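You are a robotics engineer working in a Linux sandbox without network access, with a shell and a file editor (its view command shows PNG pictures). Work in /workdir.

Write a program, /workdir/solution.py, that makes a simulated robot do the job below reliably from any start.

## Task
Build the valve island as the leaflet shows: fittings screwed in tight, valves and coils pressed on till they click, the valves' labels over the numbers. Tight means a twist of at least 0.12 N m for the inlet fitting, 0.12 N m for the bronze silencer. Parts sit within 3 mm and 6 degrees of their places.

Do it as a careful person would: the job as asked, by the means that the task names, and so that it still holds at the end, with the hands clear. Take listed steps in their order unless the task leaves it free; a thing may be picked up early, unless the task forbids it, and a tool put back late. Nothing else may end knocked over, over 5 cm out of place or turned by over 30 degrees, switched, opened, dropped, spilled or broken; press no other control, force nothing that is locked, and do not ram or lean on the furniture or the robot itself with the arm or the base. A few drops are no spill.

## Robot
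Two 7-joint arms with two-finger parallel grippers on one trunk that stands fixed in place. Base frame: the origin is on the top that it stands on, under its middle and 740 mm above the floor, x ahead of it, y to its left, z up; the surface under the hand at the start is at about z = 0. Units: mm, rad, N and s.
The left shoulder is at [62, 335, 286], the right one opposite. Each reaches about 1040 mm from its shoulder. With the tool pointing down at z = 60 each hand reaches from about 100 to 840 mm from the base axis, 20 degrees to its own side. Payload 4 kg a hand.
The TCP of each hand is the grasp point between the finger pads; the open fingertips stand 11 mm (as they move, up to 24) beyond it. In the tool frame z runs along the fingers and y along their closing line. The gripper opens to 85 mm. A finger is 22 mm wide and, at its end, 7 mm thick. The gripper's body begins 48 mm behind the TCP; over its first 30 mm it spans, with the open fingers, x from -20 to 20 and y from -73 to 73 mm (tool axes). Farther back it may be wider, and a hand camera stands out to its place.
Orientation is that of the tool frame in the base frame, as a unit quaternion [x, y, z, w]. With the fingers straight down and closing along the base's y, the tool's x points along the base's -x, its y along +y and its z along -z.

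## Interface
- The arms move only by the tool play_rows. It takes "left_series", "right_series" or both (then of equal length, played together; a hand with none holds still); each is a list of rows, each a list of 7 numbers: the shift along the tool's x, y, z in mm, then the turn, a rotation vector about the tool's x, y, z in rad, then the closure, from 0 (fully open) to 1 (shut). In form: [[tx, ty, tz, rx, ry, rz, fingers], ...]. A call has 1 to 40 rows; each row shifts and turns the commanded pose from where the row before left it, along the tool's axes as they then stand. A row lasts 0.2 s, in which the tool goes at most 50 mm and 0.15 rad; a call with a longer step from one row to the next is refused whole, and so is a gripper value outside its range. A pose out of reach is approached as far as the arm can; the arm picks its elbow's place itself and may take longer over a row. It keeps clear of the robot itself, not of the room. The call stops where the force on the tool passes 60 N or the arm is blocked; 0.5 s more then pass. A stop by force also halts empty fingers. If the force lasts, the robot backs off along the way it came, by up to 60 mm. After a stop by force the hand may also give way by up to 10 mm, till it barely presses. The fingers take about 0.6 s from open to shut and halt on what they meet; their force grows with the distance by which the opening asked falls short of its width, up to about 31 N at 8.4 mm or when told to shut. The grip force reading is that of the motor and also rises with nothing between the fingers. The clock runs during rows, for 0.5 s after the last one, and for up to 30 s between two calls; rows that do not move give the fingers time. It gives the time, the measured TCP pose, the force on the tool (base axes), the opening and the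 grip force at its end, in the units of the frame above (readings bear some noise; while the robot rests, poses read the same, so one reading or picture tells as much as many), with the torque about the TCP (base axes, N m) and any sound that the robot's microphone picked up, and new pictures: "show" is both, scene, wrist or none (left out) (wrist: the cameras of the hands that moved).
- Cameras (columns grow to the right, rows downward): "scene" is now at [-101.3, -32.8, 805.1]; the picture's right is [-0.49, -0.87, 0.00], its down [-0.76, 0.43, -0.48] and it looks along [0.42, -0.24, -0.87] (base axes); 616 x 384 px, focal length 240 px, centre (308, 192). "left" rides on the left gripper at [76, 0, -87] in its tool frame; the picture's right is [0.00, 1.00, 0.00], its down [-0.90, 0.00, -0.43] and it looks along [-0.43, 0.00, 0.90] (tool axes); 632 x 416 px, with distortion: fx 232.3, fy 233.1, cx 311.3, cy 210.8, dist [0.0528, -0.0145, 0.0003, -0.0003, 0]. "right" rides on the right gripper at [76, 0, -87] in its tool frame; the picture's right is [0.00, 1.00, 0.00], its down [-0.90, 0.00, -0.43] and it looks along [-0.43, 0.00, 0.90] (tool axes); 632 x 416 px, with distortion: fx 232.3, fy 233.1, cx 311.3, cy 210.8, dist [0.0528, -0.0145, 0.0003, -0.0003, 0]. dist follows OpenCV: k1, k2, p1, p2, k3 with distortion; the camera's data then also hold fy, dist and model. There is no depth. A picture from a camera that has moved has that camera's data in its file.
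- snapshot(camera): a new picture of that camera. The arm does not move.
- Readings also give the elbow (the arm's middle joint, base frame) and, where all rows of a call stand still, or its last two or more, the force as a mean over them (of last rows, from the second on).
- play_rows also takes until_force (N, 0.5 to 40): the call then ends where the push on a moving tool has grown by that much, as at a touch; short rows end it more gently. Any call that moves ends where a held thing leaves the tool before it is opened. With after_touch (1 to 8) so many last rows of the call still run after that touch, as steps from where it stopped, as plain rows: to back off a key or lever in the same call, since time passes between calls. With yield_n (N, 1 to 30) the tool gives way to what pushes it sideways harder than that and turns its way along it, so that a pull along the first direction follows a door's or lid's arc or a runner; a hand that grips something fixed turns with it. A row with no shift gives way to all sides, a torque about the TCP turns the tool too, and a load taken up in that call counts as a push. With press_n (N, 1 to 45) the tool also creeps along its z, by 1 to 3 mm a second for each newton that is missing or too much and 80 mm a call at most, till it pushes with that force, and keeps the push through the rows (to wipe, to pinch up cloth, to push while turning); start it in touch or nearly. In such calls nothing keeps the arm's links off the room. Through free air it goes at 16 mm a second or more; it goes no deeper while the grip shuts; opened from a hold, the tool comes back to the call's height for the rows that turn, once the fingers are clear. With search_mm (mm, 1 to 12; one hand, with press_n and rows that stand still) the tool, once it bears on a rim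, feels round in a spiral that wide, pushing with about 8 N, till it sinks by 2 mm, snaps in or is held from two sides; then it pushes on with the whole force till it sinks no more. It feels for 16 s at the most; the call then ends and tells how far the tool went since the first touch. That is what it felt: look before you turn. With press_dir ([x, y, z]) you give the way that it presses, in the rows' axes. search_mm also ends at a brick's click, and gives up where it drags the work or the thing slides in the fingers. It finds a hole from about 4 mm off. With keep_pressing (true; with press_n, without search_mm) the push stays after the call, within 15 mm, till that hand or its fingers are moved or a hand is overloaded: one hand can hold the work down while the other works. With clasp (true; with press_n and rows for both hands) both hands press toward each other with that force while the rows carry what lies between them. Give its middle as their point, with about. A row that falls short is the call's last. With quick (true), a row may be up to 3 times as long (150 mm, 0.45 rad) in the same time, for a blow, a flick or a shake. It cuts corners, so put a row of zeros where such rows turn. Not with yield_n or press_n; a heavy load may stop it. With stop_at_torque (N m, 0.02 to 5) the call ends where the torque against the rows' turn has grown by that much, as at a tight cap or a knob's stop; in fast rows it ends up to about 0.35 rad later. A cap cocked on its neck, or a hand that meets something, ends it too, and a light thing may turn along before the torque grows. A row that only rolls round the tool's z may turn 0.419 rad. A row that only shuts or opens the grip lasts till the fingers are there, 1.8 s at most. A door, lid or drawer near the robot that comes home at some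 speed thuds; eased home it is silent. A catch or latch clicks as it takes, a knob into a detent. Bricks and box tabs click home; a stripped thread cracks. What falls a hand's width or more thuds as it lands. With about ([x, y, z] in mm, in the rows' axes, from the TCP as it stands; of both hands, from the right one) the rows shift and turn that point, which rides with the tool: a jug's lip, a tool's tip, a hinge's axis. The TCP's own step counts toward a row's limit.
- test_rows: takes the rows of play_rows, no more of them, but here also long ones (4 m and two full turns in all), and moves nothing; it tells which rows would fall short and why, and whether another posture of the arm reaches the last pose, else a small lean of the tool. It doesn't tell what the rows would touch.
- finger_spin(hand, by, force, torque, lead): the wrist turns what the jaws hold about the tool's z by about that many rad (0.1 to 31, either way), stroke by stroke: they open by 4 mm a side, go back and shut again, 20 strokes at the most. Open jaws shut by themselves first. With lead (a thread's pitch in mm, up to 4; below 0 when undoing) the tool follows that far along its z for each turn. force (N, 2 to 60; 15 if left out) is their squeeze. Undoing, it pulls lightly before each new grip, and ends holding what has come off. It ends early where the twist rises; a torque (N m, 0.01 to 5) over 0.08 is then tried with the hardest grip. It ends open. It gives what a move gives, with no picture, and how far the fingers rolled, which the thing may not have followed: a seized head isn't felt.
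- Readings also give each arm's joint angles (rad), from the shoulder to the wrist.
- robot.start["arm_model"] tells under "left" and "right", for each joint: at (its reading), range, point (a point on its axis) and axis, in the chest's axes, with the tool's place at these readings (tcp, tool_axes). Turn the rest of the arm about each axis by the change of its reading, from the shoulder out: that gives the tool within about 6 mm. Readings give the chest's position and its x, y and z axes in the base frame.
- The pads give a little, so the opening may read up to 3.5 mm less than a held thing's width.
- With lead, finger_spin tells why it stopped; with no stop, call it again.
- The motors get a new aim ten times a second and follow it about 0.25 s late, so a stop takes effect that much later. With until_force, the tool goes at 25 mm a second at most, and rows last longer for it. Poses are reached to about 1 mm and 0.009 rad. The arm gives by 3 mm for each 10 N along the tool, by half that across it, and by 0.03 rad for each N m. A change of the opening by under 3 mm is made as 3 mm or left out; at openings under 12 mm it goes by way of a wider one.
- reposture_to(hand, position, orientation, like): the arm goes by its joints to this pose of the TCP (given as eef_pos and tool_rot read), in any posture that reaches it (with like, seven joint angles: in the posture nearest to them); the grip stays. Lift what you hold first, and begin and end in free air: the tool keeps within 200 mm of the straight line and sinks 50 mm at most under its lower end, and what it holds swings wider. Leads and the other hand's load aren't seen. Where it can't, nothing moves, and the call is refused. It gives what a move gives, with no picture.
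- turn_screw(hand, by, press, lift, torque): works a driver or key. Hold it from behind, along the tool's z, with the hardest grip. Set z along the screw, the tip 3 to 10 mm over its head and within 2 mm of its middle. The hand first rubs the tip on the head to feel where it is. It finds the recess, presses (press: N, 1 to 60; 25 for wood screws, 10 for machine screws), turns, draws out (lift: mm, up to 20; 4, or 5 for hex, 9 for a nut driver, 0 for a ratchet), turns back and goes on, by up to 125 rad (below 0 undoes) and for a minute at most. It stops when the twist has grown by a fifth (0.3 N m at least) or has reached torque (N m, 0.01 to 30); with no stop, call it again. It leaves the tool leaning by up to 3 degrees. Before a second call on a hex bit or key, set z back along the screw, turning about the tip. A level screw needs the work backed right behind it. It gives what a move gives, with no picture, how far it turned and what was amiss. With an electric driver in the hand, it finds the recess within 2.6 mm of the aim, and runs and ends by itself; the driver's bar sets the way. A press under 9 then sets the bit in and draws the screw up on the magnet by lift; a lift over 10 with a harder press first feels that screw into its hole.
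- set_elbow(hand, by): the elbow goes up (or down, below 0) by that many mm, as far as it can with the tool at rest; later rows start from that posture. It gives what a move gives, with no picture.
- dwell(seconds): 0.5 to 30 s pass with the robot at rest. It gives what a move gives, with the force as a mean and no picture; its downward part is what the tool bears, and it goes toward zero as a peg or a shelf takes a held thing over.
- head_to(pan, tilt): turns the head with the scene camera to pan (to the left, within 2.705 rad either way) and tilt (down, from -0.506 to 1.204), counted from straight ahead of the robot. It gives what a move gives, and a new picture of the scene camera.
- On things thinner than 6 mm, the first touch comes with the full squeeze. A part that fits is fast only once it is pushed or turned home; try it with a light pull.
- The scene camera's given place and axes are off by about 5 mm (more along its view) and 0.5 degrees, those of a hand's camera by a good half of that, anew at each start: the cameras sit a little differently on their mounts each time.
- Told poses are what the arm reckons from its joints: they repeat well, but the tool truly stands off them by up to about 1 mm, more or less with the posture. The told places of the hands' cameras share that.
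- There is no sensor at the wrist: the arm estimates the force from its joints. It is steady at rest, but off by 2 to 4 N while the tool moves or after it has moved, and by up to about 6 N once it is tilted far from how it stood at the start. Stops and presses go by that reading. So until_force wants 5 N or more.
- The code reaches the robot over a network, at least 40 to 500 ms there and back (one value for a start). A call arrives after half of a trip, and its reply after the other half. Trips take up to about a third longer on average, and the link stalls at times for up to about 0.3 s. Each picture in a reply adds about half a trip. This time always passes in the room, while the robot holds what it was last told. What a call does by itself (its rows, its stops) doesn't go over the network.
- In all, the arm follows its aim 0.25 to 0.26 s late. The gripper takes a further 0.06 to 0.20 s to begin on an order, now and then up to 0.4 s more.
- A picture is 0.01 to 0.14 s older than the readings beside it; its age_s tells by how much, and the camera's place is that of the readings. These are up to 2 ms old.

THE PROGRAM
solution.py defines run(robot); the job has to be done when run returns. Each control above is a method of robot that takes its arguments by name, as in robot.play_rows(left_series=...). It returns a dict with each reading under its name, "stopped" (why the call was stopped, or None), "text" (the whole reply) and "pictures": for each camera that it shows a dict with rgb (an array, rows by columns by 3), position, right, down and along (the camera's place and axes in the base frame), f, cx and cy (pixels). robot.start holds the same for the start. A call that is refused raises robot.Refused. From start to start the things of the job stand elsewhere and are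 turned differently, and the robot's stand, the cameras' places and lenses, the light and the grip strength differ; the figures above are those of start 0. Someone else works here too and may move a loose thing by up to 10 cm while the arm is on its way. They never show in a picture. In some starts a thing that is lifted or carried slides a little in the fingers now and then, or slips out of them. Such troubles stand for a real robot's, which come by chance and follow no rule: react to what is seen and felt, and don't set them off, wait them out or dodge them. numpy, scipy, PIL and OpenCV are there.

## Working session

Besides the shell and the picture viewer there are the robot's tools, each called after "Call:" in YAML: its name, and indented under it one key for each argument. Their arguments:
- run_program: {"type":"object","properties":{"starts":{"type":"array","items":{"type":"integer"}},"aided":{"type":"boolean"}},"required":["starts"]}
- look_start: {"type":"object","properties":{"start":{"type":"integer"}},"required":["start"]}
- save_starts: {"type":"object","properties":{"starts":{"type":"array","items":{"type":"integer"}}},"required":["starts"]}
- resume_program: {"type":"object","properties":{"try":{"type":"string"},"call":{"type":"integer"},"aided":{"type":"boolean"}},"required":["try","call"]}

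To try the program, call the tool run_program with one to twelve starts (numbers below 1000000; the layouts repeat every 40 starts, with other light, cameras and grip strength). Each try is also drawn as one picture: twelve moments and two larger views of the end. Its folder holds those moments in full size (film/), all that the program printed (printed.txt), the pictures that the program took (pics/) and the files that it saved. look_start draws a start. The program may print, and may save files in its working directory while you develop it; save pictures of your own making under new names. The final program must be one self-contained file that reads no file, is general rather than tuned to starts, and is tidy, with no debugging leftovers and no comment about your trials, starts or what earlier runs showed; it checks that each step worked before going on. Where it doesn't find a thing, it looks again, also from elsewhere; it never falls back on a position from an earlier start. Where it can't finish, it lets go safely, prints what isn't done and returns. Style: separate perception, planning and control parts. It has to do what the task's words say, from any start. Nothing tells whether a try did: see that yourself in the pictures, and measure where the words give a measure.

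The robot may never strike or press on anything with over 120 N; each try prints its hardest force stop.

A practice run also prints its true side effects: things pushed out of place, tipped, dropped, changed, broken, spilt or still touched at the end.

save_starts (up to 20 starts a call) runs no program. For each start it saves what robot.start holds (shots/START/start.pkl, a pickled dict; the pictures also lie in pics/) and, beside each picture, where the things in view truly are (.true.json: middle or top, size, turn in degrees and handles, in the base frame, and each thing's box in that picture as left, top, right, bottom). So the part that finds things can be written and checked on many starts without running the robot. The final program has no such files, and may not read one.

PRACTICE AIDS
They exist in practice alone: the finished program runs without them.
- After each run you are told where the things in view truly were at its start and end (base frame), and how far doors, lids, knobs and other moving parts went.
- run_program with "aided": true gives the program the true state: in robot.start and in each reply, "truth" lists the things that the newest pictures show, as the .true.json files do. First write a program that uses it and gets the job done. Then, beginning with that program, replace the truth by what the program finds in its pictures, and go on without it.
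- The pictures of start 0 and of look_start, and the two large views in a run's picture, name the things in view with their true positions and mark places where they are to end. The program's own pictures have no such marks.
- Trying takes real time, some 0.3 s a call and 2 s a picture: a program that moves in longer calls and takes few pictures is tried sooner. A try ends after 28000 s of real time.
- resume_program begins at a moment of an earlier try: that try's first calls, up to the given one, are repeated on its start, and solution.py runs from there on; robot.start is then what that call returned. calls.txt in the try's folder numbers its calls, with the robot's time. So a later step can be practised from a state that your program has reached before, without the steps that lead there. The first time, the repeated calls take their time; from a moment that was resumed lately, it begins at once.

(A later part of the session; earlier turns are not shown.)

```bash
cd /workdir && cat dev/p4*.py
```

```text
# --- The bench as it is known ---------------------------------------------------------

CELL, MAP_CORNER, MAP_SIZE = 10.0, np.array([-400.0, -1100.0]), (140, 220)
CELLS = np.dstack([(np.indices(MAP_SIZE).transpose(1, 2, 0) + 0.5) * CELL + MAP_CORNER, np.zeros(MAP_SIZE)])
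LEVELS, TALL, WALL = (25, 50, 80, 120, 170, 230), 290.0, 2000.0
SHARP = 1.75


def map_values(heights, points):
    """What a map of the bench, of any fineness, holds under these points."""
    cell = np.float32(CELL * MAP_SIZE[0] / len(heights))
    rows, columns = (np.clip((points[..., k] - MAP_CORNER[k]) / cell, 0, heights.shape[k] - 1).astype(int)
                     for k in (0, 1))
    return heights[rows, columns]


def draw_heights(heights, things):
    """Raises a map of the bench to the tops of these things."""
    cell = CELL * MAP_SIZE[0] / len(heights)
    pieces = [carry(T, np.vstack([solid.low, solid.high])) for shape, T in things for solid in shape.solids]
    drawn = np.zeros_like(heights)
    for corners in sorted(pieces, key=lambda corners: corners[:, 2].max()):
        outline = np.int32(16 * ((corners[:, :2] - MAP_CORNER) / cell - 0.5))[:, ::-1]
        cv2.fillConvexPoly(drawn, cv2.convexHull(outline.copy()), float(corners[:, 2].max()), shift=4)
    return np.maximum(heights, drawn)


def widened(heights, cells):
    return cv2.dilate(heights, cv2.getStructuringElement(cv2.MORPH_ELLIPSE, (2 * cells + 1,) * 2))


def footprint(things, cells):
    """The cells under these things and within so many cells of them."""
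    return widened(draw_heights(np.zeros(MAP_SIZE, np.float32), things), cells) > 0


def patches(mask, cells):
    """The parts of a map that are at least so many cells across."""
    core = cv2.erode(np.uint8(mask), np.ones((cells, cells)), anchor=(0, 0))
    return cv2.dilate(core, np.ones((cells, cells)), anchor=(cells - 1, cells - 1)) > 0


def filled(heights, cells):
    """A map without its holes and gaps of less than so many cells across."""
    return cv2.morphologyEx(np.float32(heights), cv2.MORPH_CLOSE, np.ones((cells, cells)))


def behind(mask, cells):
    """The wedges, so many cells deep, that open away from the robot behind the marked cells."""
    back, aside = np.mgrid[-cells:1, -cells:cells + 1]
    return cv2.dilate(np.uint8(mask), np.uint8(np.abs(aside) < -back), anchor=(cells, cells)) > 0


def around(place, reach):
    return np.linalg.norm((CELLS - place)[..., :2], axis=-1) < reach


def shaded(heights, eye, points):
    """Whether anything in a map of heights may stand between the eye and each point."""
    shares = np.linspace(0, 1, 40)[:, None, None] * min(1, TALL / eye[2])
    way = points + shares * (eye - points)
    return (way[..., 2] < map_values(heights, way)).any(0)


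class Part:
    """A part as last seen. label is the evidence that its pose has the label at the right end."""

    def __init__(self, seen):
        self.kind, self.pose, self.scale, self.merit = seen.kind, seen.pose, seen.scale, seen.merit
        self.label = 0.0 if self.kind.stems else np.inf
        self.seat, self.hand, self.grasp = None, None, None
        self.failures, self.label_looks, self.is_vetted = Counter(), 0, False

    @property
    def middle(self):
        return carry(self.pose, self.kind.shape.middle)

    def read_label(self, view):
        """Adds what the picture tells of a valve's ends; returns whether the pose had to be turned round."""
        if self.kind.stems:
            evidence = label_evidence if len(self.kind.stems) == 2 else stem_evidence
            self.label = min(self.label, 1.5) + evidence(view, self.kind, self.pose)
        if self.label >= 0:
            return False
        self.pose, self.label = self.pose @ turn(Z, np.pi), -self.label
        return True

    def overlaps(self, kind, T):
        corners = carry(inverse(self.pose) @ T, np.vstack([kind.shape.skin, kind.shape.middle]))
        return np.mean(self.kind.shape.depth(corners) < 1.0) > 0.1


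class Bench:
    """The manifold, the rack and the parts, and maps of the rest.

    For each cell, ceiling is how high anything there may stand, bare whether the mat showed
    there at the last look, seen whether any look is still good, and sharpness that look's mm per pixel.
    mishaps lists for each hand the poses in which it has tried in vain to take a part since one was last taken.
    """

    def __init__(self, robot_body):
        self.robot_body = robot_body
        self.manifold, self.rack, self.parts, self.lost = None, None, [], set()
        self.mishaps = defaultdict(list)
        self.ceiling = np.float32(TALL * (CELLS[..., 0] > 0))
        self.bare, self.seen = np.zeros(MAP_SIZE, bool), CELLS[..., 0] < 0
        self.sharpness = np.full(MAP_SIZE, np.inf)

    def fixtures(self):
        return [(shape, T) for shape, T in ((MANIFOLD, self.manifold), (RACK, self.rack)) if T is not None]

    def things(self, without=None):
        return self.fixtures() + [(part.kind.shape, part.pose) for part in self.parts if part is not without]

    def loose(self, kind=None):
        return [part for part in self.parts if not (part.seat or part.hand) and kind in (None, part.kind)]

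    def unsure(self):
        return [part for part in self.loose() if part.merit < 0.25]

    def held(self):
        return next((part for part in self.parts if part.hand), None)

    def missing(self):
        return list(NEEDED - Counter(part.kind for part in self.parts))

    def is_filled(self, seat):
        return any(part.seat is seat for part in self.parts)

    def rack_places(self):
        """Where a fitting stands in each hole of the rack."""
        return [] if self.rack is None else [self.rack @ shift(*hole, RACK_TOP - THREAD) for hole in RACK_HOLES]

    def clutter(self):
        """The heights of the big things that have no part in the job.

        The cameras see under a board that leans back, so all of a thing behind a high part of it counts as tall.
        """
        rest = np.where(footprint(self.things() + self.robot_body, 1), np.float32(0), self.ceiling)
        heights = filled(rest * widened(np.uint8(patches(rest > 0, 6)), 2), 3)
        return np.where(behind(heights > 150, 12) & (heights > 0), np.float32(TALL), heights)

    def searched_area(self):
        """Where loose parts may lie: round the manifold, on the mat or not seen yet."""
        fixtures = footprint(self.fixtures(), 0)
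        mat = (filled(self.bare | fixtures, 9) > 0) & ~fixtures
        near = (np.abs(carry(inverse(self.manifold), CELLS)[..., :2]) < (480, 620)).all(-1)
        return near & (mat & (self.clutter() == 0) | ~self.seen) & ~footprint(self.robot_body, 1)

    def strays(self):
        """Where something small lies that is not yet known."""
        if self.manifold is None:
            return np.zeros(MAP_SIZE, bool)
        unknown = (self.ceiling > 0) & self.searched_area() & ~footprint(self.things() + self.robot_body, 2)
        return patches(unknown, 2)

    def sighted_strays(self):
        return self.strays() & self.seen

    def unexplained(self):
        return self.strays() | patches(self.searched_area() & ~self.seen, 2)

    def hiding_places(self):
        """Where a part may rest on something: on the island, on the rack, and where most unknown things lie."""
        count, blobs = cv2.connectedComponents(np.uint8(self.sighted_strays()))
        strays = sorted((CELLS[blobs == k] for k in range(1, count)), key=len, reverse=True)
        return ([carry(self.manifold, (0, y, DECK + 15)) for y in (-85, 85)]
                + [hole[:3, 3] for hole in self.rack_places()[1:2]] + [cells.mean(0) + 15 * Z for cells in strays[:4]])

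    def obstacles(self):
        """The heights of all that is not a known thing, with a wall well short of the mat's far edge."""
        heights = np.maximum(self.clutter(), np.minimum(self.ceiling, 50) * self.strays())
        heights[CELLS[..., 0] > CELLS[self.bare, 0].max(initial=700) - 70] = WALL
        return heights

    def carve(self, view):
        """Updates the maps. Where the mat shows behind a point, nothing stands as high as that point."""
        clear, covered = (change(view.paints["mat"], np.ones((3, 3))) for change in (cv2.erode, cv2.dilate))

        def shown(points):
            steep = unit(view.eye - points)[..., 2] > 0.25
            steep[steep] = view.shows(view.on_bench(points[steep]))
            return steep

        showing, pixels = shown(CELLS), view.project(CELLS)
        bare = showing & (sample(clear, pixels) > 0.6)
        new = showing & self.bare & (sample(covered, pixels) < 0.15) & (view.scale(CELLS) < 4)
        new[new] = ~shaded(widened(self.clutter(), 1), view.eye, CELLS[new])
        self.bare, self.seen = (self.bare | bare) & ~new, self.seen | showing
        self.ceiling[new], self.ceiling[bare] = TALL, 0
        for level in LEVELS:
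            higher = self.ceiling > level
            points = CELLS[higher] + level * Z
            free = (sample(clear, view.project(points)) > 0.6) & shown(points)
            self.ceiling[higher] = np.where(free, level, self.ceiling[higher])

    def absorb(self, view):
        """Learns from a hand's picture; returns the loose parts that it bears out."""
        view.things = self.things()
        if self.rack is None:
            self.find_rack(view)
        confirmed, doubted = self.recheck(view)
        view.things = self.fixtures() + [(part.kind.shape, part.pose) for part in self.parts if part not in doubted]
        self.carve(view)
        confirmed += self.discover(view, doubted)
        view.things = self.things()
        for part in confirmed:
            part.read_label(view)
        near = (view.scale(CELLS) < SHARP) & view.frames(CELLS, 20)
        near[near] = view.shows(CELLS[near])
        self.sharpness[near] = np.minimum(self.sharpness[near], view.scale(CELLS[near]))
        return confirmed

    def find_rack(self, view):
        rough, score = find_block(view, RACK, view.eye, 300)
        if score > 0.7 and view.scale(rough[:3, 3]) < SHARP:
            T, support = fit_block(view, RACK, rough)
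            self.rack = T if support > 0.52 else None

    def recheck(self, view):
        """Sorts the loose parts that should show into those that do and those in doubt."""
        confirmed, doubted = [], []
        for part in self.loose():
            if view.scale(part.middle) > SHARP or not view.frames(part.middle, 12):
                continue
            seen = Sighting(view, part.kind, part.pose)
            if seen.share > 0.5 and (seen.scale < 1.1 * part.scale or not seen.credible):
                seen = sight(view, part.kind, part.pose)
                seen = polished(view, seen) if seen.merit < 0.6 else seen
                if seen.credible:
                    part.pose, part.scale, part.merit = seen.pose, seen.scale, seen.merit
            if seen.credible:
                confirmed.append(part)
            elif seen.share > 0.7 and seen.paint < 0.3:
                self.forget(part)
            elif seen.share > 0.7:
                doubted.append(part)
        return confirmed, doubted

    def forget(self, part):
        """Drops a part that is no longer where it was; the bench round it wants a new look."""
        self.parts = [other for other in self.parts if other is not part]
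        self.lost.add(part.kind)
        region = around(part.middle, 150) & self.searched_area()
        self.sharpness[region], self.seen[region] = np.inf, False

    def lift(self, part):
        """Notes that the place where a part lay is free."""
        self.ceiling[footprint([(part.kind.shape, part.pose)], 2) & (self.clutter() == 0)] = 0

    def is_possible(self, seen):
        """Whether a sighting keeps out of the bench and the manifold, and but for its holes out of the rack."""
        points = carry(seen.pose, seen.kind.shape.skin)
        sunk = (points[:, 2] < -4) | (MANIFOLD.depth(carry(inverse(self.manifold), points)) < -4)
        if self.rack is not None and not in_rack(seen.pose):
            sunk |= RACK.depth(carry(inverse(self.rack), points)) < -1.5
        return sunk.mean() < 0.08

    def discover(self, view, doubted):
        """Looks for the parts that are missing or unsure, and drops the entries that they replace."""
        unsure = doubted + self.unsure()
        known = [part for part in self.parts if part not in unsure and not part.hand]
        kinds = [kind for kind in NEEDED if kind in self.missing() + [part.kind for part in unsure]]
        if not kinds:
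            return []
        view.things = self.fixtures() + [(part.kind.shape, part.pose) for part in self.parts if part not in unsure]
        taken = draw_heights(np.zeros(np.multiply(MAP_SIZE, 2), np.float32),
                             self.fixtures() + [(part.kind.shape, part.pose) for part in known])
        grid = ground(view.eye, 360, 3, 14)
        allowed = ((view.scale(grid) < SHARP) & (map_values(taken, grid) == 0)
                   & map_values(self.searched_area(), grid))
        allowed[allowed] = view.shows(grid[allowed]) & ~shaded(self.clutter(), view.eye, grid[allowed])
        pixels = view.project(grid)
        sightings = [best_sighting(view, kind, seed) for kind in kinds
                     for seed in seeds(view, kind, grid, pixels, allowed)[:NEEDED[kind] + 2]]
        sightings += [sight(view, kind, place) for kind, place in product(kinds, self.rack_places())
                      if kind.family == "fitting" and view.scale(place[:3, 3]) < SHARP and view.frames(place[:3, 3])]
        found = []
        sightings = [seen for seen in sightings if seen and seen.convincing and self.is_possible(seen)]
        for seen in sorted(sightings, key=lambda seen: -seen.merit):
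            rivals = [part for part in self.parts if not part.hand and part.overlaps(seen.kind, seen.pose)
                      or part.kind is seen.kind and NEEDED[seen.kind] == 1]
            if all(part in doubted or part in unsure and part.merit < seen.merit for part in rivals):
                found.append(Part(seen))
                found[-1].failures = sum((part.failures for part in rivals), Counter())
                self.parts = [part for part in self.parts if part not in rivals] + found[-1:]
        return found

    def paint_clusters(self, views, kind, centre):
        """The places about a centre where pictures from different sides all show the paint of a kind's mark."""
        cells, paint = np.stack([ground(centre, 120, 4, z) for z in range(10, 100, 4)]), kind.mark.paint
        alike = [(part.kind.shape, part.pose) for part in self.parts if part.kind.mark.paint == paint]
        alike += [(shape, T) for shape, T in self.fixtures() if shape.solids[0].paint == paint]
        hull, places = np.ones(cells.shape[:-1]), []
        for view in map(copy, views):
            view.things = alike
            hull *= view.likelihood(paint, view.project(cells)) * view.shows(view.on_bench(cells))
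        hull = gaussian_filter(hull, 1.2)
        while hull.max() > 0.12 and len(places) < 5:
            place = cells.reshape(-1, 3)[hull.argmax()]
            for _ in range(3):
                near = np.linalg.norm(cells - place, axis=-1) < kind.shape.radius
                place = np.average(cells[near], 0, hull[near] ** 2)
            hull[near] = 0
            places.append(place)
        return places

    def discover_fallen(self, views, kind, centre):
        """Looks in pictures from different sides for a part that lies on or against the things about a place.

        A part of the manifold's own paint is sought all over the deck, by its edges.
        """
        places, reach = self.paint_clusters(views, kind, centre), 12
        sightings = [sight_anyhow(views, kind, place) for place in places]
        sightings += [weakest_sighting(views, kind, seen.pose)
                      for seen in (best_sighting(views[0], kind, place) for place in places) if seen]
        if kind.mark.paint == MANIFOLD.solids[0].paint:
            places, reach = [centre + y * self.manifold[:3, 1] for y in (-55, 0, 55)], 30
        sightings += [sight_on_deck(views, kind, place, reach) for place in places
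                      if place[2] > DECK and MANIFOLD.depth(carry(inverse(self.manifold), (*place[:2], DECK))) < 15]
        best = best_of(seen for seen in sightings if seen.credible and seen.merit > 0.2 and seen.edge > 0.35
                       and self.is_possible(seen) and not any(part.overlaps(kind, seen.pose) for part in self.parts))
        if best:
            self.parts.append(Part(best))
            for view in views:
                self.parts[-1].read_label(view)


def locate_seat(view, bench, shape):
    """The pose of the manifold or the rack as this picture has it, so that the hand's own errors cancel."""
    T = bench.manifold if shape is MANIFOLD else bench.rack
    pieces = [(view, shape, np.eye(4))]
    pieces += [(view, part.kind.shape, part.seat.place) for part in bench.parts
               if shape is MANIFOLD and part.seat and part.kind.family == "valve"]

    def fitted(start):
        return refine(pieces, lambda values: start @ twist((*values[:2], 0, 0, 0, values[2])),
                      (1.5, 1.5, 0.005), (2.5, 2, 1.5))

    def support(fit):
        return sum(edge_fits(view, piece, fit @ place).sum() for _, piece, place in pieces)

    return max(map(fitted, [T] + likeliest_near(view, shape, T)), key=support)


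def likely_slide(measured, sight_line, depth_doubt):
    """The slide between the pads (tool x, z) that best explains a shift seen along a line of sight.

    One picture tells little of distance, and parts slide mostly along the fingers.
    """
    slides = np.diag([1.0, 5.0])
    errors = 0.01 * np.eye(2) + depth_doubt ** 2 * np.outer(unit(sight_line), unit(sight_line))
    return slides @ np.linalg.solve(slides + errors, measured)


def locate_in_hand(view, kind, tool, grasp):
    """A held part's pose, seeing whether it has slid between the pads, or tipped where that fits clearly better."""
    view, shape, is_small = copy(view), kind.shape, kind.family != "valve"
    view.robot, view.things = [(finger_outline(grasp.width), tool)], []
    expected = tool @ inverse(grasp.tool)
    gripped = best_roll(view, kind, expected)
    pivot = pose(tool[:3, :3], carry(gripped, shape.middle))

    def slid(motion):
        return pivot @ twist(motion) @ inverse(pivot) @ gripped

    def motion_of(T):
        moved = inverse(pivot) @ T @ inverse(gripped) @ pivot
        return np.r_[moved[:3, 3], rotation_between(np.eye(4), moved)]

    def best_fit(tips):
        trials = np.array([slid((x, 0, z, 0, tip, 0)) for x, z, tip in lattice((9, 0.75), (10, 2), (tips, 5 * DEG))])
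        fits = [refine([(view, shape, np.eye(4))], lambda values: slid(motion_of(start) + values),
                       (2, 0.4, 2, 0.001, 0.001 + tips / 6, 0.001), (3, 2, 1.5, 1.2))
                for start in [gripped] + likeliest(view, shape, gripped, trials, 4)]
        return max((edge_support(view, shape, T) - np.linalg.norm(motion_of(T)[:3] / (40, 40, 50)) - tips / 3,
                    tuple(motion_of(T))) for T in fits)

    rolls_instead = is_small and abs(grasp.tool[2, 1]) > 0.7
    x, y, z, _, tip, _ = max(map(best_fit, [0] if rolls_instead else [0, 20 * DEG]))[1]
    if is_small or abs(tip) < DEG:
        sight_line = carry(inverse(tool), pivot[:3, 3]) - HAND_CAMERA[:3, 3]
        x, z = likely_slide((x, z), sight_line[::2], 100 if is_small else 3)
    return slid((x, y, z, 0, tip, 0)) @ inverse(gripped) @ expected
```

```bash
cd /workdir && cat dev/p7*.py
```

```text
# ======================================================================================
# The job
# ======================================================================================

class Pilot:
    """Gets the arms about, one at a time."""

    def __init__(self, rig, bench):
        self.rig, self.bench, self.busy = rig, bench, None

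    def planner(self):
        return Planner(self.rig.arms, self.bench, {hand: self.rig.joints(hand) for hand in HANDS}, self.busy)

    def drive(self, trip):
        """Makes a trip, with more room or by feel if the robot refuses the way, and with less room if there is none."""
        for margin, insist in ((MARGIN, False), (50, False), (MARGIN, True), (LEAST_MARGIN, True)):
            route = self.planner().route(trip, margin)
            if route:
                with suppress(Refusal):
                    return self.rig.follow(trip.hand, route, trip.tool, insist)
        raise Setback(f"no way was found for the {trip.hand} arm")

    def park(self, hand):
        self.drive(self.planner().parking(hand))

    def travel(self, trip):
        if self.busy not in (None, trip.hand):
            self.park(self.busy)
        self.busy = trip.hand
        self.drive(trip)


class Scout:
    """Takes pictures where they are wanted and keeps the bench up to date."""

    def __init__(self, rig, bench, pilot):
        self.rig, self.bench, self.pilot, self.scene_mat = rig, bench, pilot, None
        self.cameras = {hand: HandCamera() for hand in HANDS}
        for hand in HANDS:
            self.cameras[hand].learn(rig.state["pictures"][hand], rig.width(hand))

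    def robot_outline(self, looking=None):
        """The robot's shapes, but for the hand that is looking."""
        return self.bench.robot_body + [link for hand, arm in self.rig.arms.items() for link
                                        in arm.outline(self.rig.joints(hand), 12)[:3 if hand == looking else None]]

    def scene_view(self, picture):
        view = View(picture, told_camera(picture), self.robot_outline(), self.bench.things(), self.scene_mat)
        self.scene_mat = view.mat
        if not view.is_dazzled:
            self.bench.carve(view)
        return view

    def glance(self):
        """Sees from the head whether anything big has been moved."""
        self.scene_view(self.rig.picture("scene"))

    def hand_view(self, hand):
        """A new picture from a hand, and that hand's pose as it was taken."""
        picture, camera, width = self.rig.picture(hand), self.cameras[hand], self.rig.width(hand)
        camera.learn(picture, width)
        tool = told_camera(picture) @ inverse(HAND_CAMERA)
        tool[:3, 3] = self.rig.tool(hand)[:3, 3]
        robot = [(hand_outline(round(width)), tool)] + self.robot_outline(hand)
        view = View(picture, tool @ camera.place, robot, self.bench.things(), camera.mat)
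        camera.mat = view.mat
        return view, tool

    def view_after(self, trip):
        if not trip:
            raise Setback("no place was found to look from")
        self.pilot.travel(trip)
        self.rig.grip(trip.hand, FULL_OPENING)
        return self.hand_view(trip.hand)[0]

    def look(self, target, far, **wishes):
        return self.view_after(self.pilot.planner().look(target, far, **wishes))

    def overviews(self):
        """Pictures of the bench from afar: from the head as it turns, then from a hand held high."""
        for pan in (self.rig.state["head pan, tilt"][0], 0.0, 0.6, -0.6):
            view = self.scene_view(self.rig.turn_head(pan))
            if not view.is_dazzled:
                yield view
        for y in (0, -300, 300):
            with suppress(Setback):
                view = self.look(300 * X + y * Y, 450)
                self.bench.carve(view)
                yield view

    def close_in(self, rough):
        """Looks from up to three sides at what seems to be the manifold; returns whether it is."""
        bench, target, sides = self.bench, carry(rough, DECK * Z), []
        bench.manifold = rough
        self.scene_view(self.rig.turn_head(bearing(target + 300 * X)))
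        for _ in range(3):
            with suppress(Setback):
                view = self.look(target, 250, shun=sides)
                sides.append(unit(view.eye - target))
                fitted, support = fit_block(view, MANIFOLD, find_block(view, MANIFOLD, target, 30)[0])
                if support > 0.45:
                    bench.manifold = fitted
                    bench.absorb(view)
                    return True
        bench.manifold = None
        return False

    def find_manifold(self):
        """Clears the head's view, and finds the manifold roughly from afar and exactly from near by."""
        self.scene_view(self.rig.state["pictures"]["scene"])
        for hand in HANDS:
            self.pilot.park(hand)
        self.pilot.busy = "right"
        for view in self.overviews():
            rough, score = find_block(view, MANIFOLD, (300, 0), 550)
            if score > 0.4 and self.close_in(rough):
                return
        raise Stuck("the manifold was not found")

    def scan(self, area, far, done):
        """Looks at an area of the bench, from the manifold outward, until done or all of it is seen."""
        bench, wanted, failures = self.bench, far / 182, 0
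        nearness = np.exp(-np.linalg.norm(CELLS - bench.manifold[:3, 3], axis=-1) / 250)
        for _ in range(30):
            unseen = np.float32(area() & (bench.sharpness > wanted))
            if done() or unseen.sum() < 4 or failures > 5:
                return
            worth = cv2.GaussianBlur(unseen, (0, 0), 0.025 * far) * unseen * nearness
            target = CELLS[np.unravel_index(worth.argmax(), MAP_SIZE)]
            try:
                bench.absorb(self.look(target + 10 * Z, far))
            except Setback:
                failures += 1
            bench.sharpness[around(target, 50) & (bench.sharpness > wanted)] = wanted

    def survey(self):
        """Looks wherever something unknown lies, until the rack and all the parts are known."""
        bench = self.bench

        def done():
            return bench.rack is not None and not bench.missing() and not bench.unsure()

        for area, far in ((bench.sighted_strays, 300), (bench.sighted_strays, 200), (bench.unexplained, 300)):
            self.scan(area, far, done)

    def search_near(self, kind):
        """Looks for a missing part where something unknown lies, then from two sides where it may hide."""
        bench, missing = self.bench, self.bench.missing().count(kind)

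        def found():
            return bench.missing().count(kind) < max(missing, 1)

        for area in (bench.sighted_strays, bench.unexplained):
            self.scan(area, 300, found)
        for place in bench.hiding_places():
            with suppress(Setback):
                views = []
                while len(views) < 2 and not found():
                    views.append(self.look(place, 220, shun=[unit(view.eye - place) for view in views]))
                    bench.absorb(views[-1])
                if not found():
                    bench.discover_fallen(views, kind, place)

    def search(self, kind):
        """Looks everywhere, and more than once, until a loose part of a kind is known."""
        bench = self.bench
        for _ in range(2):
            self.search_near(kind)
            for area, far in ((bench.strays, 200), (bench.searched_area, 300), (bench.searched_area, 200)):
                self.scan(area, far, lambda: bench.loose(kind))
            if bench.loose(kind):
                return
            bench.sharpness[:] = np.inf
            self.glance()
        raise Stuck(f"no {kind.name} was found")

    def read_label(self, part):
        """Looks at whichever end of a valve is easier to see."""
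        planner = self.pilot.planner()
        trips = [planner.look(carry(part.pose, (41 * end, 0, 17)), 170, facing=end * part.pose[:3, 0])
                 for end in (-1, 1)]
        part.label_looks += 1
        self.bench.absorb(self.view_after(min(filter(None, trips), default=None,
                                              key=lambda trip: planner.effort(trip.hand, trip.posture))))


ENTRY = {"valve": PIN_HEIGHT, "coil": STEM_TOP - VALVE_TOP, "fitting": THREAD}
PRESS_FORCES = {"valve": (27, 34), "coil": (18, 27, 35)}
STRAINS = {"valve": [(0, 0), (0, 4), (0, -4), (0, 8), (0, -8), (6, 0), (-6, 0)], "coil": [(0, 0)]}
TORQUE, PITCH = 0.2, 1.5
LEAST_TURN, MOST_TURN, FINAL_TURN = 12.0, 36.0, 0.15
ATTEMPTS = 24


class Fitter:
    """Takes parts, carries them, and puts them down or fastens them.

    screwed tells for each port how far its fitting has been turned since it was set there.
    """

    def __init__(self, rig, bench, pilot, scout):
        self.rig, self.bench, self.pilot, self.scout = rig, bench, pilot, scout
        self.screwed = Counter()

    def check_hold(self, part):
        if not self.rig.holds(part.hand):
            raise Setback(f"the {part.kind.name} has left the fingers")
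        if self.rig.width(part.hand) < part.grasp.width - PAD_GIVE:
            part.grasp = narrowed(part, self.rig.width(part.hand))

    def take(self, part, transfer):
        """Grips a part after a last look at it."""
        hand, grasp, rig, bench = transfer.hand, transfer.grasp, self.rig, self.bench
        planned, opening = grasp_frame(part.kind, part.pose) @ grasp.tool, grasp.width + grasp.gap
        bench.mishaps[hand].append(planned)
        rig.grip(hand, opening)
        self.pilot.travel(Trip(hand, planned @ shift(z=-HOVER), transfer.pick_postures[1], hand_points(opening), None))
        part.scale = np.inf
        if part not in bench.absorb(self.scout.hand_view(hand)[0]):
            bench.forget(part)
            raise Setback(f"the {part.kind.name} is not where it was")
        frame = grasp_frame(part.kind, part.pose)
        tool = frame @ grasp.tool
        if (distance(tool, planned) > 15 or angle_between(tool, planned) > 0.3
                or not self.pilot.planner().admits(part, hand, grasp, frame, transfer.pick_postures, grasp.gap)):
            raise Setback(f"the {part.kind.name} wants another grasp")
        rig.glide(hand, tool @ shift(z=-48))
        if rig.feel(hand, tool) > 3:
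            raise Setback(f"the fingers met something by the {part.kind.name}")
        rig.grip(hand, 0)
        if not (rig.holds(hand) if grasp.may_turn else abs(rig.width(hand) - grasp.width) <= PAD_GIVE):
            bench.forget(part)
            raise Setback(f"the fingers missed the {part.kind.name}")
        bench.mishaps.clear()
        offset = carry(inverse(tool), rig.tool(hand)[:3, 3]) * (1, 0, 1)
        part.hand, part.grasp = hand, grasp._replace(tool=grasp.tool @ shift(*offset))

    def is_caught(self, part):
        """Whether the held part withstands a light pull."""
        return self.rig.feel(part.hand, raised(self.rig.aims[part.hand], 12)) > 4

    def lift(self, part):
        self.bench.lift(part)
        self.rig.glide(part.hand, raised(self.rig.aims[part.hand], HOVER), 5, until_force=20)

    def deliver(self, part, stages):
        """Carries the held part as far through the stages as can be, and puts it there.

        A last look tells how it sits in the fingers; a part that was snatched is set down by feel alone.
        """
        hand, kind = part.hand, part.kind
        for _ in range(4):
            transfer = self.pilot.planner().delivery(part, stages)
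            if not transfer:
                break
            self.pilot.travel(Trip(hand, raised(transfer.place @ part.grasp.tool, HOVER), transfer.put_postures[2],
                                   load_points(kind, part.grasp), part))
            self.check_hold(part)
            if part.grasp.may_turn:
                return self.put(part, transfer.place, None)
            part.pose = self.rig.tool(hand) @ inverse(part.grasp.tool)
            view, tool = self.scout.hand_view(hand)
            part.pose = locate_in_hand(view, kind, tool, part.grasp)
            turned = part.read_label(view)
            part.grasp = regrasped(part, tool)
            self.bench.absorb(view)
            transfer = transfer._replace(grasp=part.grasp)
            if not turned and (part.grasp.fits or not transfer.seat) and self.pilot.planner().has_room(part, transfer):
                return self.put(part, self.exact_place(view, transfer), transfer.seat)
        raise Setback(f"no place was found for the {kind.name}")

    def exact_place(self, view, transfer):
        bench = self.bench
        if transfer.seat:
            return locate_seat(view, bench, MANIFOLD) @ inverse(bench.manifold) @ transfer.place
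        if in_rack(transfer.place):
            return locate_seat(view, bench, RACK) @ inverse(bench.rack) @ transfer.place
        return transfer.place

    def put(self, part, place, seat):
        if seat:
            self.screwed[seat.name] = 0
        self.set_down(part, place, ENTRY[part.kind.family] if seat or in_rack(place) else 0.0)
        self.leave(part, place, seat)

    def set_down(self, part, place, entry):
        """Lowers the held part until it bears on something; entry is how far it has to go into or over a mate."""
        hand, rig, tool = part.hand, self.rig, place @ part.grasp.tool
        rig.glide(hand, raised(tool, HOVER - 12))
        rig.glide(hand, raised(tool, entry + 14), 15)
        rig.sounds.clear()
        if rig.feel(hand, raised(tool, -2)) < 1.2:
            rig.feel(hand, raised(tool, -8), 1.5)
        self.check_hold(part)
        home, allowance = (place @ part.grasp.tool)[2, 3], entry + 9
        if entry and part.kind.family != "valve":
            is_in = rig.height(hand) - home < (2 if in_rack(place) else entry - 2.5) or rig.probe(hand)
            allowance = entry + (1 if is_in else -1.5)
        if rig.height(hand) - home > allowance:
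            raise Setback(f"the {part.kind.name} did not get down to its place")

    def leave(self, part, place, seat):
        """Fastens the held part if it is at its seat, lets go and looks."""
        hand, kind = part.hand, part.kind
        if seat and (self.screw_in(part, seat) if kind.family == "fitting" else self.press_on(part)):
            part.seat, place = seat, self.bench.manifold @ seat.place
        self.let_go(part, place)
        is_there = part in self.bench.absorb(self.scout.hand_view(hand)[0])
        if seat and not part.seat:
            raise Setback(f"the {kind.name} is not tight yet")
        if not seat and not is_there:
            raise Setback(f"the {kind.name} does not sit as it was put")

    def press_on(self, part):
        """Presses the held part home, straining to and fro if need be, until it clicks."""
        family = part.kind.family
        pushes = product(PRESS_FORCES[family], [self.bench.manifold[:3, :2] @ strain for strain in STRAINS[family]])
        if not self.rig.press(part.hand, pushes):
            raise Setback(f"the {part.kind.name} did not click")
        return True

    def screw_in(self, part, seat):
        """Centres the hand on the fitting that it holds in its port and turns it; returns whether it is tight.

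        A fitting that is tight too soon is cocked, and is screwed out again. The arm only
        estimates the twist, so a tight one is turned a little further.
        """
        hand, rig, tool = part.hand, self.rig, self.rig.tool(part.hand)
        rig.grip(hand, HEXAGON_WIDTH + NARROW_GAP)
        rig.glide(hand, screwing_pose(tool, tool @ inverse(part.grasp.tool)), 4)
        turned, is_tight = rig.screw(hand, MOST_TURN, TORQUE, PITCH)
        self.screwed[seat.name] += turned
        if is_tight and self.screwed[seat.name] < LEAST_TURN:
            rig.screw(hand, -self.screwed.pop(seat.name) - 7, 2 * TORQUE, PITCH)
            return False
        if is_tight:
            rig.grip(hand, 0)
            rig.slide(hand, rig.aims[hand] @ turn(Z, FINAL_TURN))
        return is_tight

    def let_go(self, part, place):
        hand, rig = part.hand, self.rig
        rig.grip(hand, max(rig.width(hand), part.grasp.width + NARROW_GAP))
        part.hand, part.pose, part.scale = None, place, np.inf
        rig.glide(hand, rig.aims[hand] @ shift(z=-HOVER), 22)

    def recover(self):
        """After a setback: lifts a held part, or else gets the hand clear and looks."""
        rig, hand, part = self.rig, self.pilot.busy, self.bench.held()
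        if part and rig.holds(hand):
            rig.slide(hand, raised(rig.aims[hand], max(130 - rig.height(hand), 0)), 5, until_force=25)
            if not rig.state["stopped"]:
                return
        if part:
            part.hand, part.pose = None, rig.tool(hand)
            self.bench.forget(part)
        if rig.closures[hand] == 1:
            rig.grip(hand, rig.width(hand) + WIDE_GAP)
        if rig.height(hand) < 100:
            rig.slide(hand, rig.aims[hand] @ shift(z=-50), 20)
        self.bench.absorb(self.scout.hand_view(hand)[0])

    def put_away(self):
        """Sets a part that is still held down on the bench, or failing that on what is under it."""
        part = self.bench.held()
        if part:
            with suppress(Setback):
                self.deliver(part, self.pilot.planner().stages(part, None))
        if part and part.hand:
            self.rig.feel(part.hand, raised(self.rig.aims[part.hand], -self.rig.height(part.hand)))
            self.let_go(part, self.rig.tool(part.hand) @ inverse(part.grasp.tool))


class Job:
    """Looks, plans and moves in turn until every seat has its part."""

    def __init__(self, robot):
        self.rig = Rig(robot)
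        self.bench = Bench([(MAST, np.eye(4))] + [(COLUMN, shift(*arm.foot)) for arm in self.rig.arms.values()])
        self.pilot = Pilot(self.rig, self.bench)
        self.scout = Scout(self.rig, self.bench, self.pilot)
        self.fitter = Fitter(self.rig, self.bench, self.pilot, self.scout)

    def move(self, errand):
        part, stages, transfer = errand
        try:
            self.fitter.take(part, transfer)
            if in_port(part, transfer) and (part.failures.total() % 3 < 2 or self.fitter.is_caught(part)):
                return self.fitter.leave(part, part.pose, transfer.seat)
            self.fitter.lift(part)
            self.fitter.deliver(part, stages)
        except Setback:
            part.failures[transfer.hand, id(transfer.grasp)] += 1
            raise

    def advance(self, seat):
        """Brings a part a step nearer to a seat, or makes room for that."""
        bench, held = self.bench, self.bench.held()
        if held:
            held.failures["delivery"] += 1
            again = held.kind is seat.kind and held.failures["delivery"] % 2
            return self.fitter.deliver(held, self.pilot.planner().stages(held, seat if again else None))
        self.scout.glance()
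        if not bench.loose(seat.kind):
            self.scout.search(seat.kind)
        while bench.lost:
            self.scout.search_near(bench.lost.pop())
        planner = self.pilot.planner()
        errand = planner.precaution(seat)
        if errand:
            return self.move(errand)
        parts = planner.candidates(seat, self.rig.tool(self.pilot.busy))
        for part in parts:
            stages = planner.stages(part, seat)
            transfer = planner.transfer(part, stages)
            if transfer and transfer.seat and part.label < 0.9 and part.label_looks < 2:
                return self.scout.read_label(part)
            if transfer:
                return self.move(Errand(part, stages, transfer))
        errand = first_of(map(planner.clearing, parts)) or first_of(map(planner.rescue, parts))
        if errand:
            return self.move(errand)
        bench.mishaps.clear()
        for part in parts[:1]:
            bench.absorb(self.scout.look(part.middle, 200))
        raise Setback(f"no {seat.kind.name} can be brought to its seat")

    def fill(self, seat):
        for _ in range(ATTEMPTS):
            try:
                self.advance(seat)
            except Setback as setback:
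                print("Setback:", setback)
                with suppress(Setback):
                    self.fitter.recover()
            if self.bench.is_filled(seat):
                return print(f"The {seat.name} is fitted.")
        raise Stuck(f"too many setbacks with the {seat.name}")

    def build(self):
        self.scout.find_manifold()
        self.scout.survey()
        for seat in SEATS:
            self.fill(seat)

    def finish(self):
        """Leaves the hands empty and clear of the work."""
        with suppress(Setback):
            self.fitter.put_away()
        with suppress(Setback):
            self.pilot.park(self.pilot.busy or "right")


def run(robot):
    job = Job(robot)
    try:
        job.build()
    except (Setback, Stuck) as reason:
        print("Gave up:", reason)
    job.finish()
    undone = [seat.name for seat in SEATS if not job.bench.is_filled(seat)]
    print("Not done: " + ", ".join(undone) if undone else "The valve island is built.")
```

```bash
cd /workdir && cat dev/p6*.py; cat dev/z_debug.py
```

```text
# ======================================================================================
# Control
# ======================================================================================

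class Setback(Exception):
    """A step did not go as planned; the job goes on from what is then seen."""


class Refusal(Setback):
    """The robot refused a call and did not move."""


class Stuck(Exception):
    """The job cannot be finished."""


class Rig:
    """The robot's controls, with its newest readings and the poses last asked of its hands."""

    def __init__(self, robot):
        self.robot, self.state, self.sounds = robot, robot.start, []
        chest = pose(np.array(self.state["chest axes"]).T, self.state["chest position"])
        self.arms = {hand: Arm(self.state["arm_model"][hand], chest) for hand in HANDS}
        self.aims = {hand: self.tool(hand) for hand in HANDS}
        self.closures = dict.fromkeys(HANDS, 0.0)

    def tool(self, hand):
        return pose(Rotation.from_quat(self.state[hand + "_tool_rot"]).as_matrix(), self.state[hand + "_eef_pos"])

    def height(self, hand):
        return self.state[hand + "_eef_pos"][2]

    def joints(self, hand):
        return np.array(self.state[hand + "_joint angles"])

    def width(self, hand):
        return float(np.clip(self.state[hand + "_width"], 0, FULL_OPENING))

    def holds(self, hand):
        return self.width(hand) > 4 and self.closures[hand] == 1

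    def clicked(self):
        return any(word in str(sound) for sound in self.sounds for word in ("snap", "click"))

    def call(self, control, **arguments):
        try:
            reply = getattr(self.robot, control)(**arguments)
        except self.robot.Refused as refusal:
            raise Refusal(f"{control} was refused: {refusal}") from None
        self.state = {**self.state, "stopped": None, **reply}
        self.sounds += [reply["heard"]] if "heard" in reply else []
        return reply

    def picture(self, camera):
        return self.call("snapshot", camera=camera)["pictures"][camera]

    def turn_head(self, pan):
        return self.call("head_to", pan=pan, tilt=self.state["head pan, tilt"][1])["pictures"]["scene"]

    def arrive(self, hand, goal):
        """Notes where the hand is now aimed; returns whether that is the goal."""
        tool = self.tool(hand)
        there = not self.state["stopped"] and distance(tool, goal) < 5 and angle_between(tool, goal) < 0.04
        self.aims[hand] = goal if there else tool
        return there

    def slide(self, hand, goal, step=40.0, **options):
        """Moves the tool straight towards a pose, by that many mm a row; returns whether it got there."""
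        start = self.aims[hand]
        count = int(max(distance(start, goal) / step, angle_between(start, goal) / 0.12)) + 1
        way = [blend(start, goal, k / count) for k in range(count + 1)]
        rows = [[*(inverse(a) @ b)[:3, 3].tolist(), *rotation_between(a, b).tolist(), self.closures[hand]]
                for a, b in zip(way, way[1:])]
        for first in range(0, count, 40):
            self.call("play_rows", **{hand + "_series": rows[first:first + 40]}, **options)
            if not self.arrive(hand, way[min(first + 40, count)]):
                return False
        return True

    def glide(self, hand, goal, step=40.0, **options):
        """Moves the tool straight to a pose, with a second go if it fell short and nothing stopped it."""
        for _ in range(2):
            if self.slide(hand, goal, step, **options):
                return
            if self.state["stopped"]:
                break
        raise Setback(f"the {hand} hand fell short: {self.state['stopped'] or 'out of reach'}")

    def feel(self, hand, goal, step=4.0):
        """Moves gently towards a pose until the hand bears on something; returns how far it fell short."""
        for _ in range(4):
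            before = self.tool(hand)
            if self.slide(hand, goal, step, until_force=7) or distance(self.tool(hand), before) < 1.5:
                break
        return distance(self.tool(hand), goal)

    def stay(self, hand, count=1, **options):
        return self.call("play_rows", **{hand + "_series": [[0.0] * 6 + [self.closures[hand]]] * count}, **options)

    def grip(self, hand, opening):
        closure = 1 - min(opening / FULL_OPENING, 1.0)
        if closure != self.closures[hand]:
            self.closures[hand] = closure
            self.stay(hand)

    def swing(self, hand, start, goal, tool, insist):
        """Goes from posture to posture by the joints, in halves where the robot won't go in one.

        If it is to insist, it feels its way through short stretches that the robot refuses.
        """
        tools = self.arms[hand].forward(np.linspace(start, goal, 13))[0]
        way, end = tools[:, :3, 3], tools[-1] if tool is None else tool
        stray = np.linalg.norm(way - np.linspace(way[0], way[-1], 13), axis=1).max()
        if stray < 130 and way[:, 2].min() > min(way[0, 2], way[-1, 2]) - 25:
            try:
                return self.reposture(hand, goal, end)
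            except Refusal:
                if sweep(start, goal) < 1 and not insist:
                    raise
        if sweep(start, goal) < 0.35:
            return self.glide(hand, end, 5, until_force=15)
        self.swing(hand, start, (start + goal) / 2, None, insist)
        self.swing(hand, (start + goal) / 2, goal, tool, insist)

    def reposture(self, hand, goal, tool):
        self.call("reposture_to", hand=hand, position=tool[:3, 3].tolist(),
                  orientation=Rotation.from_matrix(tool[:3, :3]).as_quat().tolist(), like=goal.tolist())
        if not self.arrive(hand, tool) or np.abs(self.joints(hand) - goal)[[3, 5]].max() > 0.5:
            raise Setback(f"the {hand} arm did not reach its posture: {self.state['stopped']}")

    def follow(self, hand, route, tool, insist):
        """Takes a hand along a route that ends at that tool pose."""
        rise, postures, drop, _ = route
        if rise:
            self.glide(hand, raised(self.aims[hand], rise))
        for k in range(1, len(postures)):
            end = raised(tool, drop) if k == len(postures) - 1 else None
            self.swing(hand, postures[k - 1], postures[k], end, insist)
        if drop:
            self.glide(hand, tool, 25)

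    def probe(self, hand):
        """Feels round for the hole under the held thing and pushes it in lightly; returns whether it felt one.

        A search that runs out of time leaves the arm strained, so it is then aimed at where it is.
        """
        reply = self.stay(hand, 6, press_n=10, press_dir=(-self.aims[hand][2, :3]).tolist(), search_mm=4)
        self.aims[hand] = self.tool(hand)
        if not reply["stopped"]:
            with suppress(Refusal):
                self.reposture(hand, self.joints(hand), self.tool(hand))
        return "sank" in (reply["stopped"] or "")

    def press(self, hand, pushes):
        """Pushes straight down until something clicks, then eases off; returns whether it clicked.

        Each push is a force and a level offset to which the hand strains meanwhile.
        """
        axes, strained = self.aims[hand][:3, :3], np.zeros(3)

        def push(force, offset):
            count = int(np.ceil(np.linalg.norm(offset - strained) / 0.75))
            steps = [(offset - strained) @ axes / max(count, 1)] * count + [np.zeros(3)] * max(2, 6 - count)
            rows = [[*step.tolist(), 0.0, 0.0, 0.0, self.closures[hand]] for step in steps]
            self.call("play_rows", **{hand + "_series": rows}, press_n=force, press_dir=(-axes[2]).tolist())
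            return offset

        for force, offset in pushes:
            strained = push(force, offset)
            if self.clicked() or self.state["stopped"]:
                break
        push(3, np.zeros(3))
        self.aims[hand] = self.tool(hand)
        return self.clicked()

    def screw(self, hand, angle, torque, pitch):
        """Turns the held thing along its thread by up to that angle, for as long as the fingers get on.

        Returns how far they turned and whether the torque was reached.
        """
        way, turned = float(np.sign(angle)), 0.0
        while True:
            reply = self.call("finger_spin", hand=hand, by=way * min(abs(angle) - turned, 31), force=25,
                              torque=torque, lead=way * pitch)
            self.aims[hand], self.closures[hand] = self.tool(hand), 1 - self.width(hand) / FULL_OPENING
            rolled = abs(reply.get("fingers rolled", 0))
            turned += rolled
            if reply["stopped"] or rolled < 1 or turned > abs(angle) - 1:
                return turned, "torque asked for" in (reply["stopped"] or "")




# ---- development only ----
import pickle, time, os
np.set_printoptions(precision=1,suppress=True,linewidth=200)
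_START=int(os.getcwd().split('start')[-1]) if 'start' in os.getcwd() else 0
_LOG=open('log.txt','w',buffering=1); _N=[0]; _JOB=[None]; _print=print
def log(*a): _print(*a,file=_LOG)
def print(*a):
    log('>>',*a)
    if str(a[0]).startswith(('Gave','The valve island')): _print(' '.join(map(str,a))[:110])
def _pp(T): return '%s z%s x%.0f'%(T[:3,3],np.round(T[:3,2],2).tolist(),bearing(T[:3,0])/DEG)
_call=Rig.call
def call(self,control,**k):
    h=k.get('hand') or k.get('camera') or ('left' if 'left_series' in k else 'right')
    try: r=_call(self,control,**k)
    except Refusal as e:
        log('  REFUSED',h,str(e)[:200],self.state[h+'_eef_pos'],self.joints(h).round(2).tolist(),np.round(k.get('position',0)).tolist(),np.round(k.get('like',0),2).tolist()); raise
    _N[0]+=1
    ex={a:b for a,b in r.items() if not a.startswith(('right joints','left joints','left_','right_','chest','head','time','text','stopped','pictures','truth','hardest','stops so'))}
    opt={a:b for a,b in k.items() if a in('until_force','press_n','search_mm','torque')}
    if control not in('snapshot','head_to') and h in HANDS: log(' ',_N[0],'%.0f'%r['time'],control[:4],h[0],np.array(r[h+'_eef_pos']),'w',r[h+'_width'],'F',r[h+'_contact_force'],*([opt] if opt else []),*([r['stopped'][:130]] if r['stopped'] else []),*([ex] if ex else []),*([r[h+'_joint angles'][6]] if control=='finger_spin' else []))
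    return r
Rig.call=call
def _dump(b): return dict(manifold=b.manifold,rack=b.rack,ceiling=b.ceiling.astype(np.uint16),bare=b.bare,seen=b.seen,sharp=b.sharpness.astype(np.float16),
        parts=[(p.kind.name,p.pose,p.seat and p.seat.name,p.hand,p.label,p.scale) for p in b.parts],merits=[p.merit for p in b.parts],grasp=b.held() and tuple(b.held().grasp))
_hv=Scout.hand_view
def hand_view(self,hand):
    v,tool=_hv(self,hand); st=self.rig.state; pic=dict(st['pictures'][hand]); pic['rgb']=cv2.imencode('.png',np.ascontiguousarray(pic['rgb'][...,:3]))[1]
    pickle.dump(dict(pic=pic,hand=hand,tool=tool,camera=v.camera,mat=v.known_mat,width=self.rig.width(hand),joints={h:self.rig.joints(h) for h in HANDS},truth=st.get('truth'),**_dump(self.bench)),open('v%04d.pkl'%_N[0],'wb'))
    log(' ',_N[0],'view',hand[0],v.eye,'cpu %.0f'%time.process_time())
    return v,tool
Scout.hand_view=hand_view
def _wrap(cls,name,before=None,after=None):
    f=getattr(cls,name)
    def g(*a,**k):
        if before: before(*a,**k)
        r=f(*a,**k)
        if after: after(r,*a,**k)
        return r
    setattr(cls,name,g)
_wrap(Fitter,'take',lambda j,p,t: log('TAKE',p.kind.name,_pp(p.pose),t.hand,'tool',_pp(grasp_frame(p.kind,p.pose)@t.grasp.tool),'w',t.grasp.width,t.grasp.gap,'->','seat' if t.seat else rest_of(t.place),t.place[:3,3],'label %.1f'%p.label,'cpu %.0f'%time.process_time()))
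_wrap(Fitter,'put',lambda j,p,pl,s: log('PUT',p.kind.name,_pp(pl),'tool',_pp(pl@p.grasp.tool),s and s.name))
_wrap(Bench,'discover',after=lambda r,b,v,d: (r or d) and log('    found',[(p.kind.name,rest_of(p.pose)[0],p.middle[:2].round().tolist(),round(float(p.merit),2)) for p in r],'doubted',[(p.kind.name,p.middle[:2].round().tolist()) for p in d]))
_wrap(Bench,'forget',lambda b,p: log('    forget',p.kind.name,p.middle))
_wrap(Fitter,'exact_place',after=lambda r,j,v,t: log('    place off',r[:3,3]-t.place[:3,3]))
_wrap(Scout,'survey',after=lambda r,s: (pickle.dump(_dump(s.bench),open('bench.pkl','wb')),log('SURVEY missing',[k.name for k in s.bench.missing()],'rack',s.bench.rack is not None,'t',s.rig.state['time'])))
_lih=locate_in_hand
def locate_in_hand(view,kind,tool,grasp):
    T=_lih(view,kind,tool,grasp); held=inverse(grasp.tool); H=inverse(tool)@T; m=kind.shape.middle; v=copy(view); v.robot,v.things=[(finger_outline(grasp.width),tool)],[]; s=Sighting(v,kind,T)
    log('    in hand',carry(H,m)-carry(held,m),'tip %.0f'%(np.arcsin(np.cross(held[:3,2],H[:3,2])[1])/DEG),'paint %.2f edge %.2f share %.2f'%(s.paint,s.edge,s.share)); return T
_wrap(Bench,'discover_fallen',after=lambda r,b,v,k,c: log('    FALLEN',k.name,c,[(_pp(p.pose),round(float(p.merit),2)) for p in b.loose(k) if p.middle[2]>16+10*(k.family=='valve')]))
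_wrap(Planner,'gets_hemmed_in',after=lambda r,P,p: r and log('    HEMMED',p.kind.name,p.middle))
_wrap(Scout,'search_near',lambda s,k: log('SEARCH',k.name))
if _START//1000==6:
    _rng=np.random.default_rng(_START); _dropped=set(); _put=Fitter.put
    def put(self,part,place,seat):
        if seat and seat.name not in _dropped and (part.kind is not COIL or _rng.random()<0.7):
            _dropped.add(seat.name); h=part.hand; d=_rng.normal(size=3)*(15,15,0)+(0,0,_rng.uniform(0,30))
            self.rig.glide(h,shift(*d)@self.rig.aims[h]); log('FORCED DROP',seat.name,d); self.rig.grip(h,45); self.rig.stay(h,8); self.rig.grip(h,0); self.check_hold(part)
        return _put(self,part,place,seat)
    Fitter.put=put
_wrap(Job,'__init__',after=lambda r,j,robot: _JOB.__setitem__(0,j))
_run=run
def run(robot):
    try: _run(robot)
    finally: log('END cpu %.0f'%time.process_time())
if _START//1000==1: SEATS[:]=[SEATS[k] for k in (3,4,9,10,11)]
if _START//1000==2: SEATS[:]=[SEATS[k] for k in (1,)]
if _START//1000==3 or _START//500==13: SEATS[:]=SEATS[3:]
if _START//1000==4: SEATS[:]=[]
if _START//500==12: SEATS[:]=SEATS[:7]
if _START//1000==6:
    _fill=Job.fill; ATTEMPTS=9
    def fill(self,seat):
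        if seat.kind is COIL and not any(p.seat and p.kind.stems and abs(p.seat.place[1,3]-seat.place[1,3])<1 for p in self.bench.parts): return
        try: _fill(self,seat)
        except Stuck as e: print('Gave up',seat.name,e)
    Job.fill=fill
    def search(self,kind):
        self.search_near(kind)
        if not self.bench.loose(kind): raise Stuck('not found')
    Scout.search=search
_RES='/workdir/tmp/resume_%d.txt'%_START
if os.path.exists(_RES):
    _d=pickle.load(open(open(_RES).read().strip(),'rb')); _st=pickle.load(open('/workdir/shots/%d/start.pkl'%(_START%40),'rb')); _init=Job.__init__
    def _jinit(self,robot):
        robot.start={**_st,**{k:v for k,v in robot.start.items() if k!='pictures'}}
        _learn=HandCamera.learn; HandCamera.learn=lambda *a:None; _init(self,robot); HandCamera.learn=_learn
        b,d=self.bench,_d; KIND={k.name:k for k in NEEDED}; SE={s.name:s for s in SEATS}
        b.manifold=d['manifold']; b.rack=d['rack']; b.ceiling=d['ceiling'].astype(np.float32); b.bare=d['bare']; b.sharpness=d['sharp'].astype(float); b.seen=d['seen']
        for name,T,seat,hand,label,scale in d['parts']:
            p=Part(type('S',(),dict(kind=KIND[name],pose=T,scale=scale,merit=1))); p.seat=SE.get(seat); p.label=label; p.is_vetted=True; b.parts.append(p)
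        for f in sorted(os.listdir(os.path.dirname(open(_RES).read().strip()))):
            if f[0]=='v':
                e=pickle.load(open(os.path.dirname(open(_RES).read().strip())+'/'+f,'rb')); c=self.scout.cameras[e['hand']]; c.place=inverse(e['tool'])@e['camera']; c.pad_views=[0]*4; c.mat=e['mat']
        self.pilot.busy=d['hand']
        for h in HANDS: self.rig.closures[h]=1-self.rig.width(h)/FULL_OPENING
    Job.__init__=_jinit
    def _build(self):
        for seat in [s for s in SEATS if not self.bench.is_filled(s)][:int(os.environ.get('N',1))]: self.fill(seat)
    Job.build=_build
if _START//1000==8:
    _rng=np.random.default_rng(_START); _pl=Pilot.planner; _PH=[]
    def _planner(self):
        P=_pl(self); P.to_come=list(_PH); return P
    Pilot.planner=_planner
    def _plant(job,part,y):
        b=job.bench; kind=part.kind; side=_rng.choice([-1,1]); places=[]; yaw0=_rng.uniform(0,2*np.pi) if kind.family!='valve' else np.pi/2*_rng.choice([-1,1])
        for yaw in (yaw0,yaw0+np.pi)[:1+(kind.family!='valve')]:
          for rest in kind.rests[1:3] if kind.family=='valve' else [grasp_frame(kind,kind.rests[1])@r for r in YAWS]:
            T=turn(Z,yaw)@rest; T=shift(*-carry(T,kind.shape.middle)[:2],0)@T; pts=carry(T,part_points(kind))
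            if kind.family=='valve' and T[0,2]*side>0: continue
            places.append((b.manifold@shift(side*(50+(-side*pts[:,0]).max()),y,28)@T,0.0))
        stages=stage_of(None,places); t=job.pilot.planner().transfer(part,stages)
        if not t: return log('NO PLANT',kind.name)
        job.fitter.take(part,t); job.fitter.lift(part); h=t.hand; tool=t.place@part.grasp.tool
        job.pilot.travel(Trip(h,raised(tool,HOVER),t.put_postures[2],load_points(kind,part.grasp),part))
        job.rig.glide(h,tool,15); job.rig.feel(h,raised(tool,-22)); job.fitter.let_go(part,raised(t.place,-28)); b.absorb(job.scout.hand_view(h)[0]); log('PLANTED',kind.name,t.place[:3,3]); return t.place[:3,3]
    def _build(job):
        job.scout.find_manifold(); job.scout.survey(); b=job.bench
        for kind in [COIL,COIL,SILENCER,COIL,VALVES[_START%6],COIL,INLET,COIL]:
            try:
                _PH[:]=[]; part=_rng.choice(sorted(b.loose(kind),key=lambda p:rest_of(p.pose)!='upright')[:3]); at=_plant(job,part,_rng.uniform(-110,110))
                if at is None: continue
                _PH[:]=[(s.kind.shape,b.manifold@s.place) for s in SEATS[:{'coil':18,'valve':7,'fitting':0}[kind.family]]]
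                for _ in range(5):
                    try:
                        job.scout.glance()
                        while b.lost: job.scout.search_near(b.lost.pop())
                        if b.held(): job.fitter.put_away(); break
                        near=[p for p in b.loose(kind) if np.linalg.norm((p.middle-at)[:2])<45]
                        if not near: log('GONE'); break
                        e=job.pilot.planner().rescue(near[0]); log('RESCUE',kind.name,_pp(near[0].pose),bool(e))
                        if not e: break
                        job.move(e); log('RESCUED'); break
                    except Setback as s: print('Setback:',s); job.fitter.recover()
            except Setback as s: print('Setback:',s); job.fitter.recover(); job.fitter.put_away()
    Job.build=_build
if _START//1000==5: View.is_dazzled=property(lambda v: v.size[0]==616)
```

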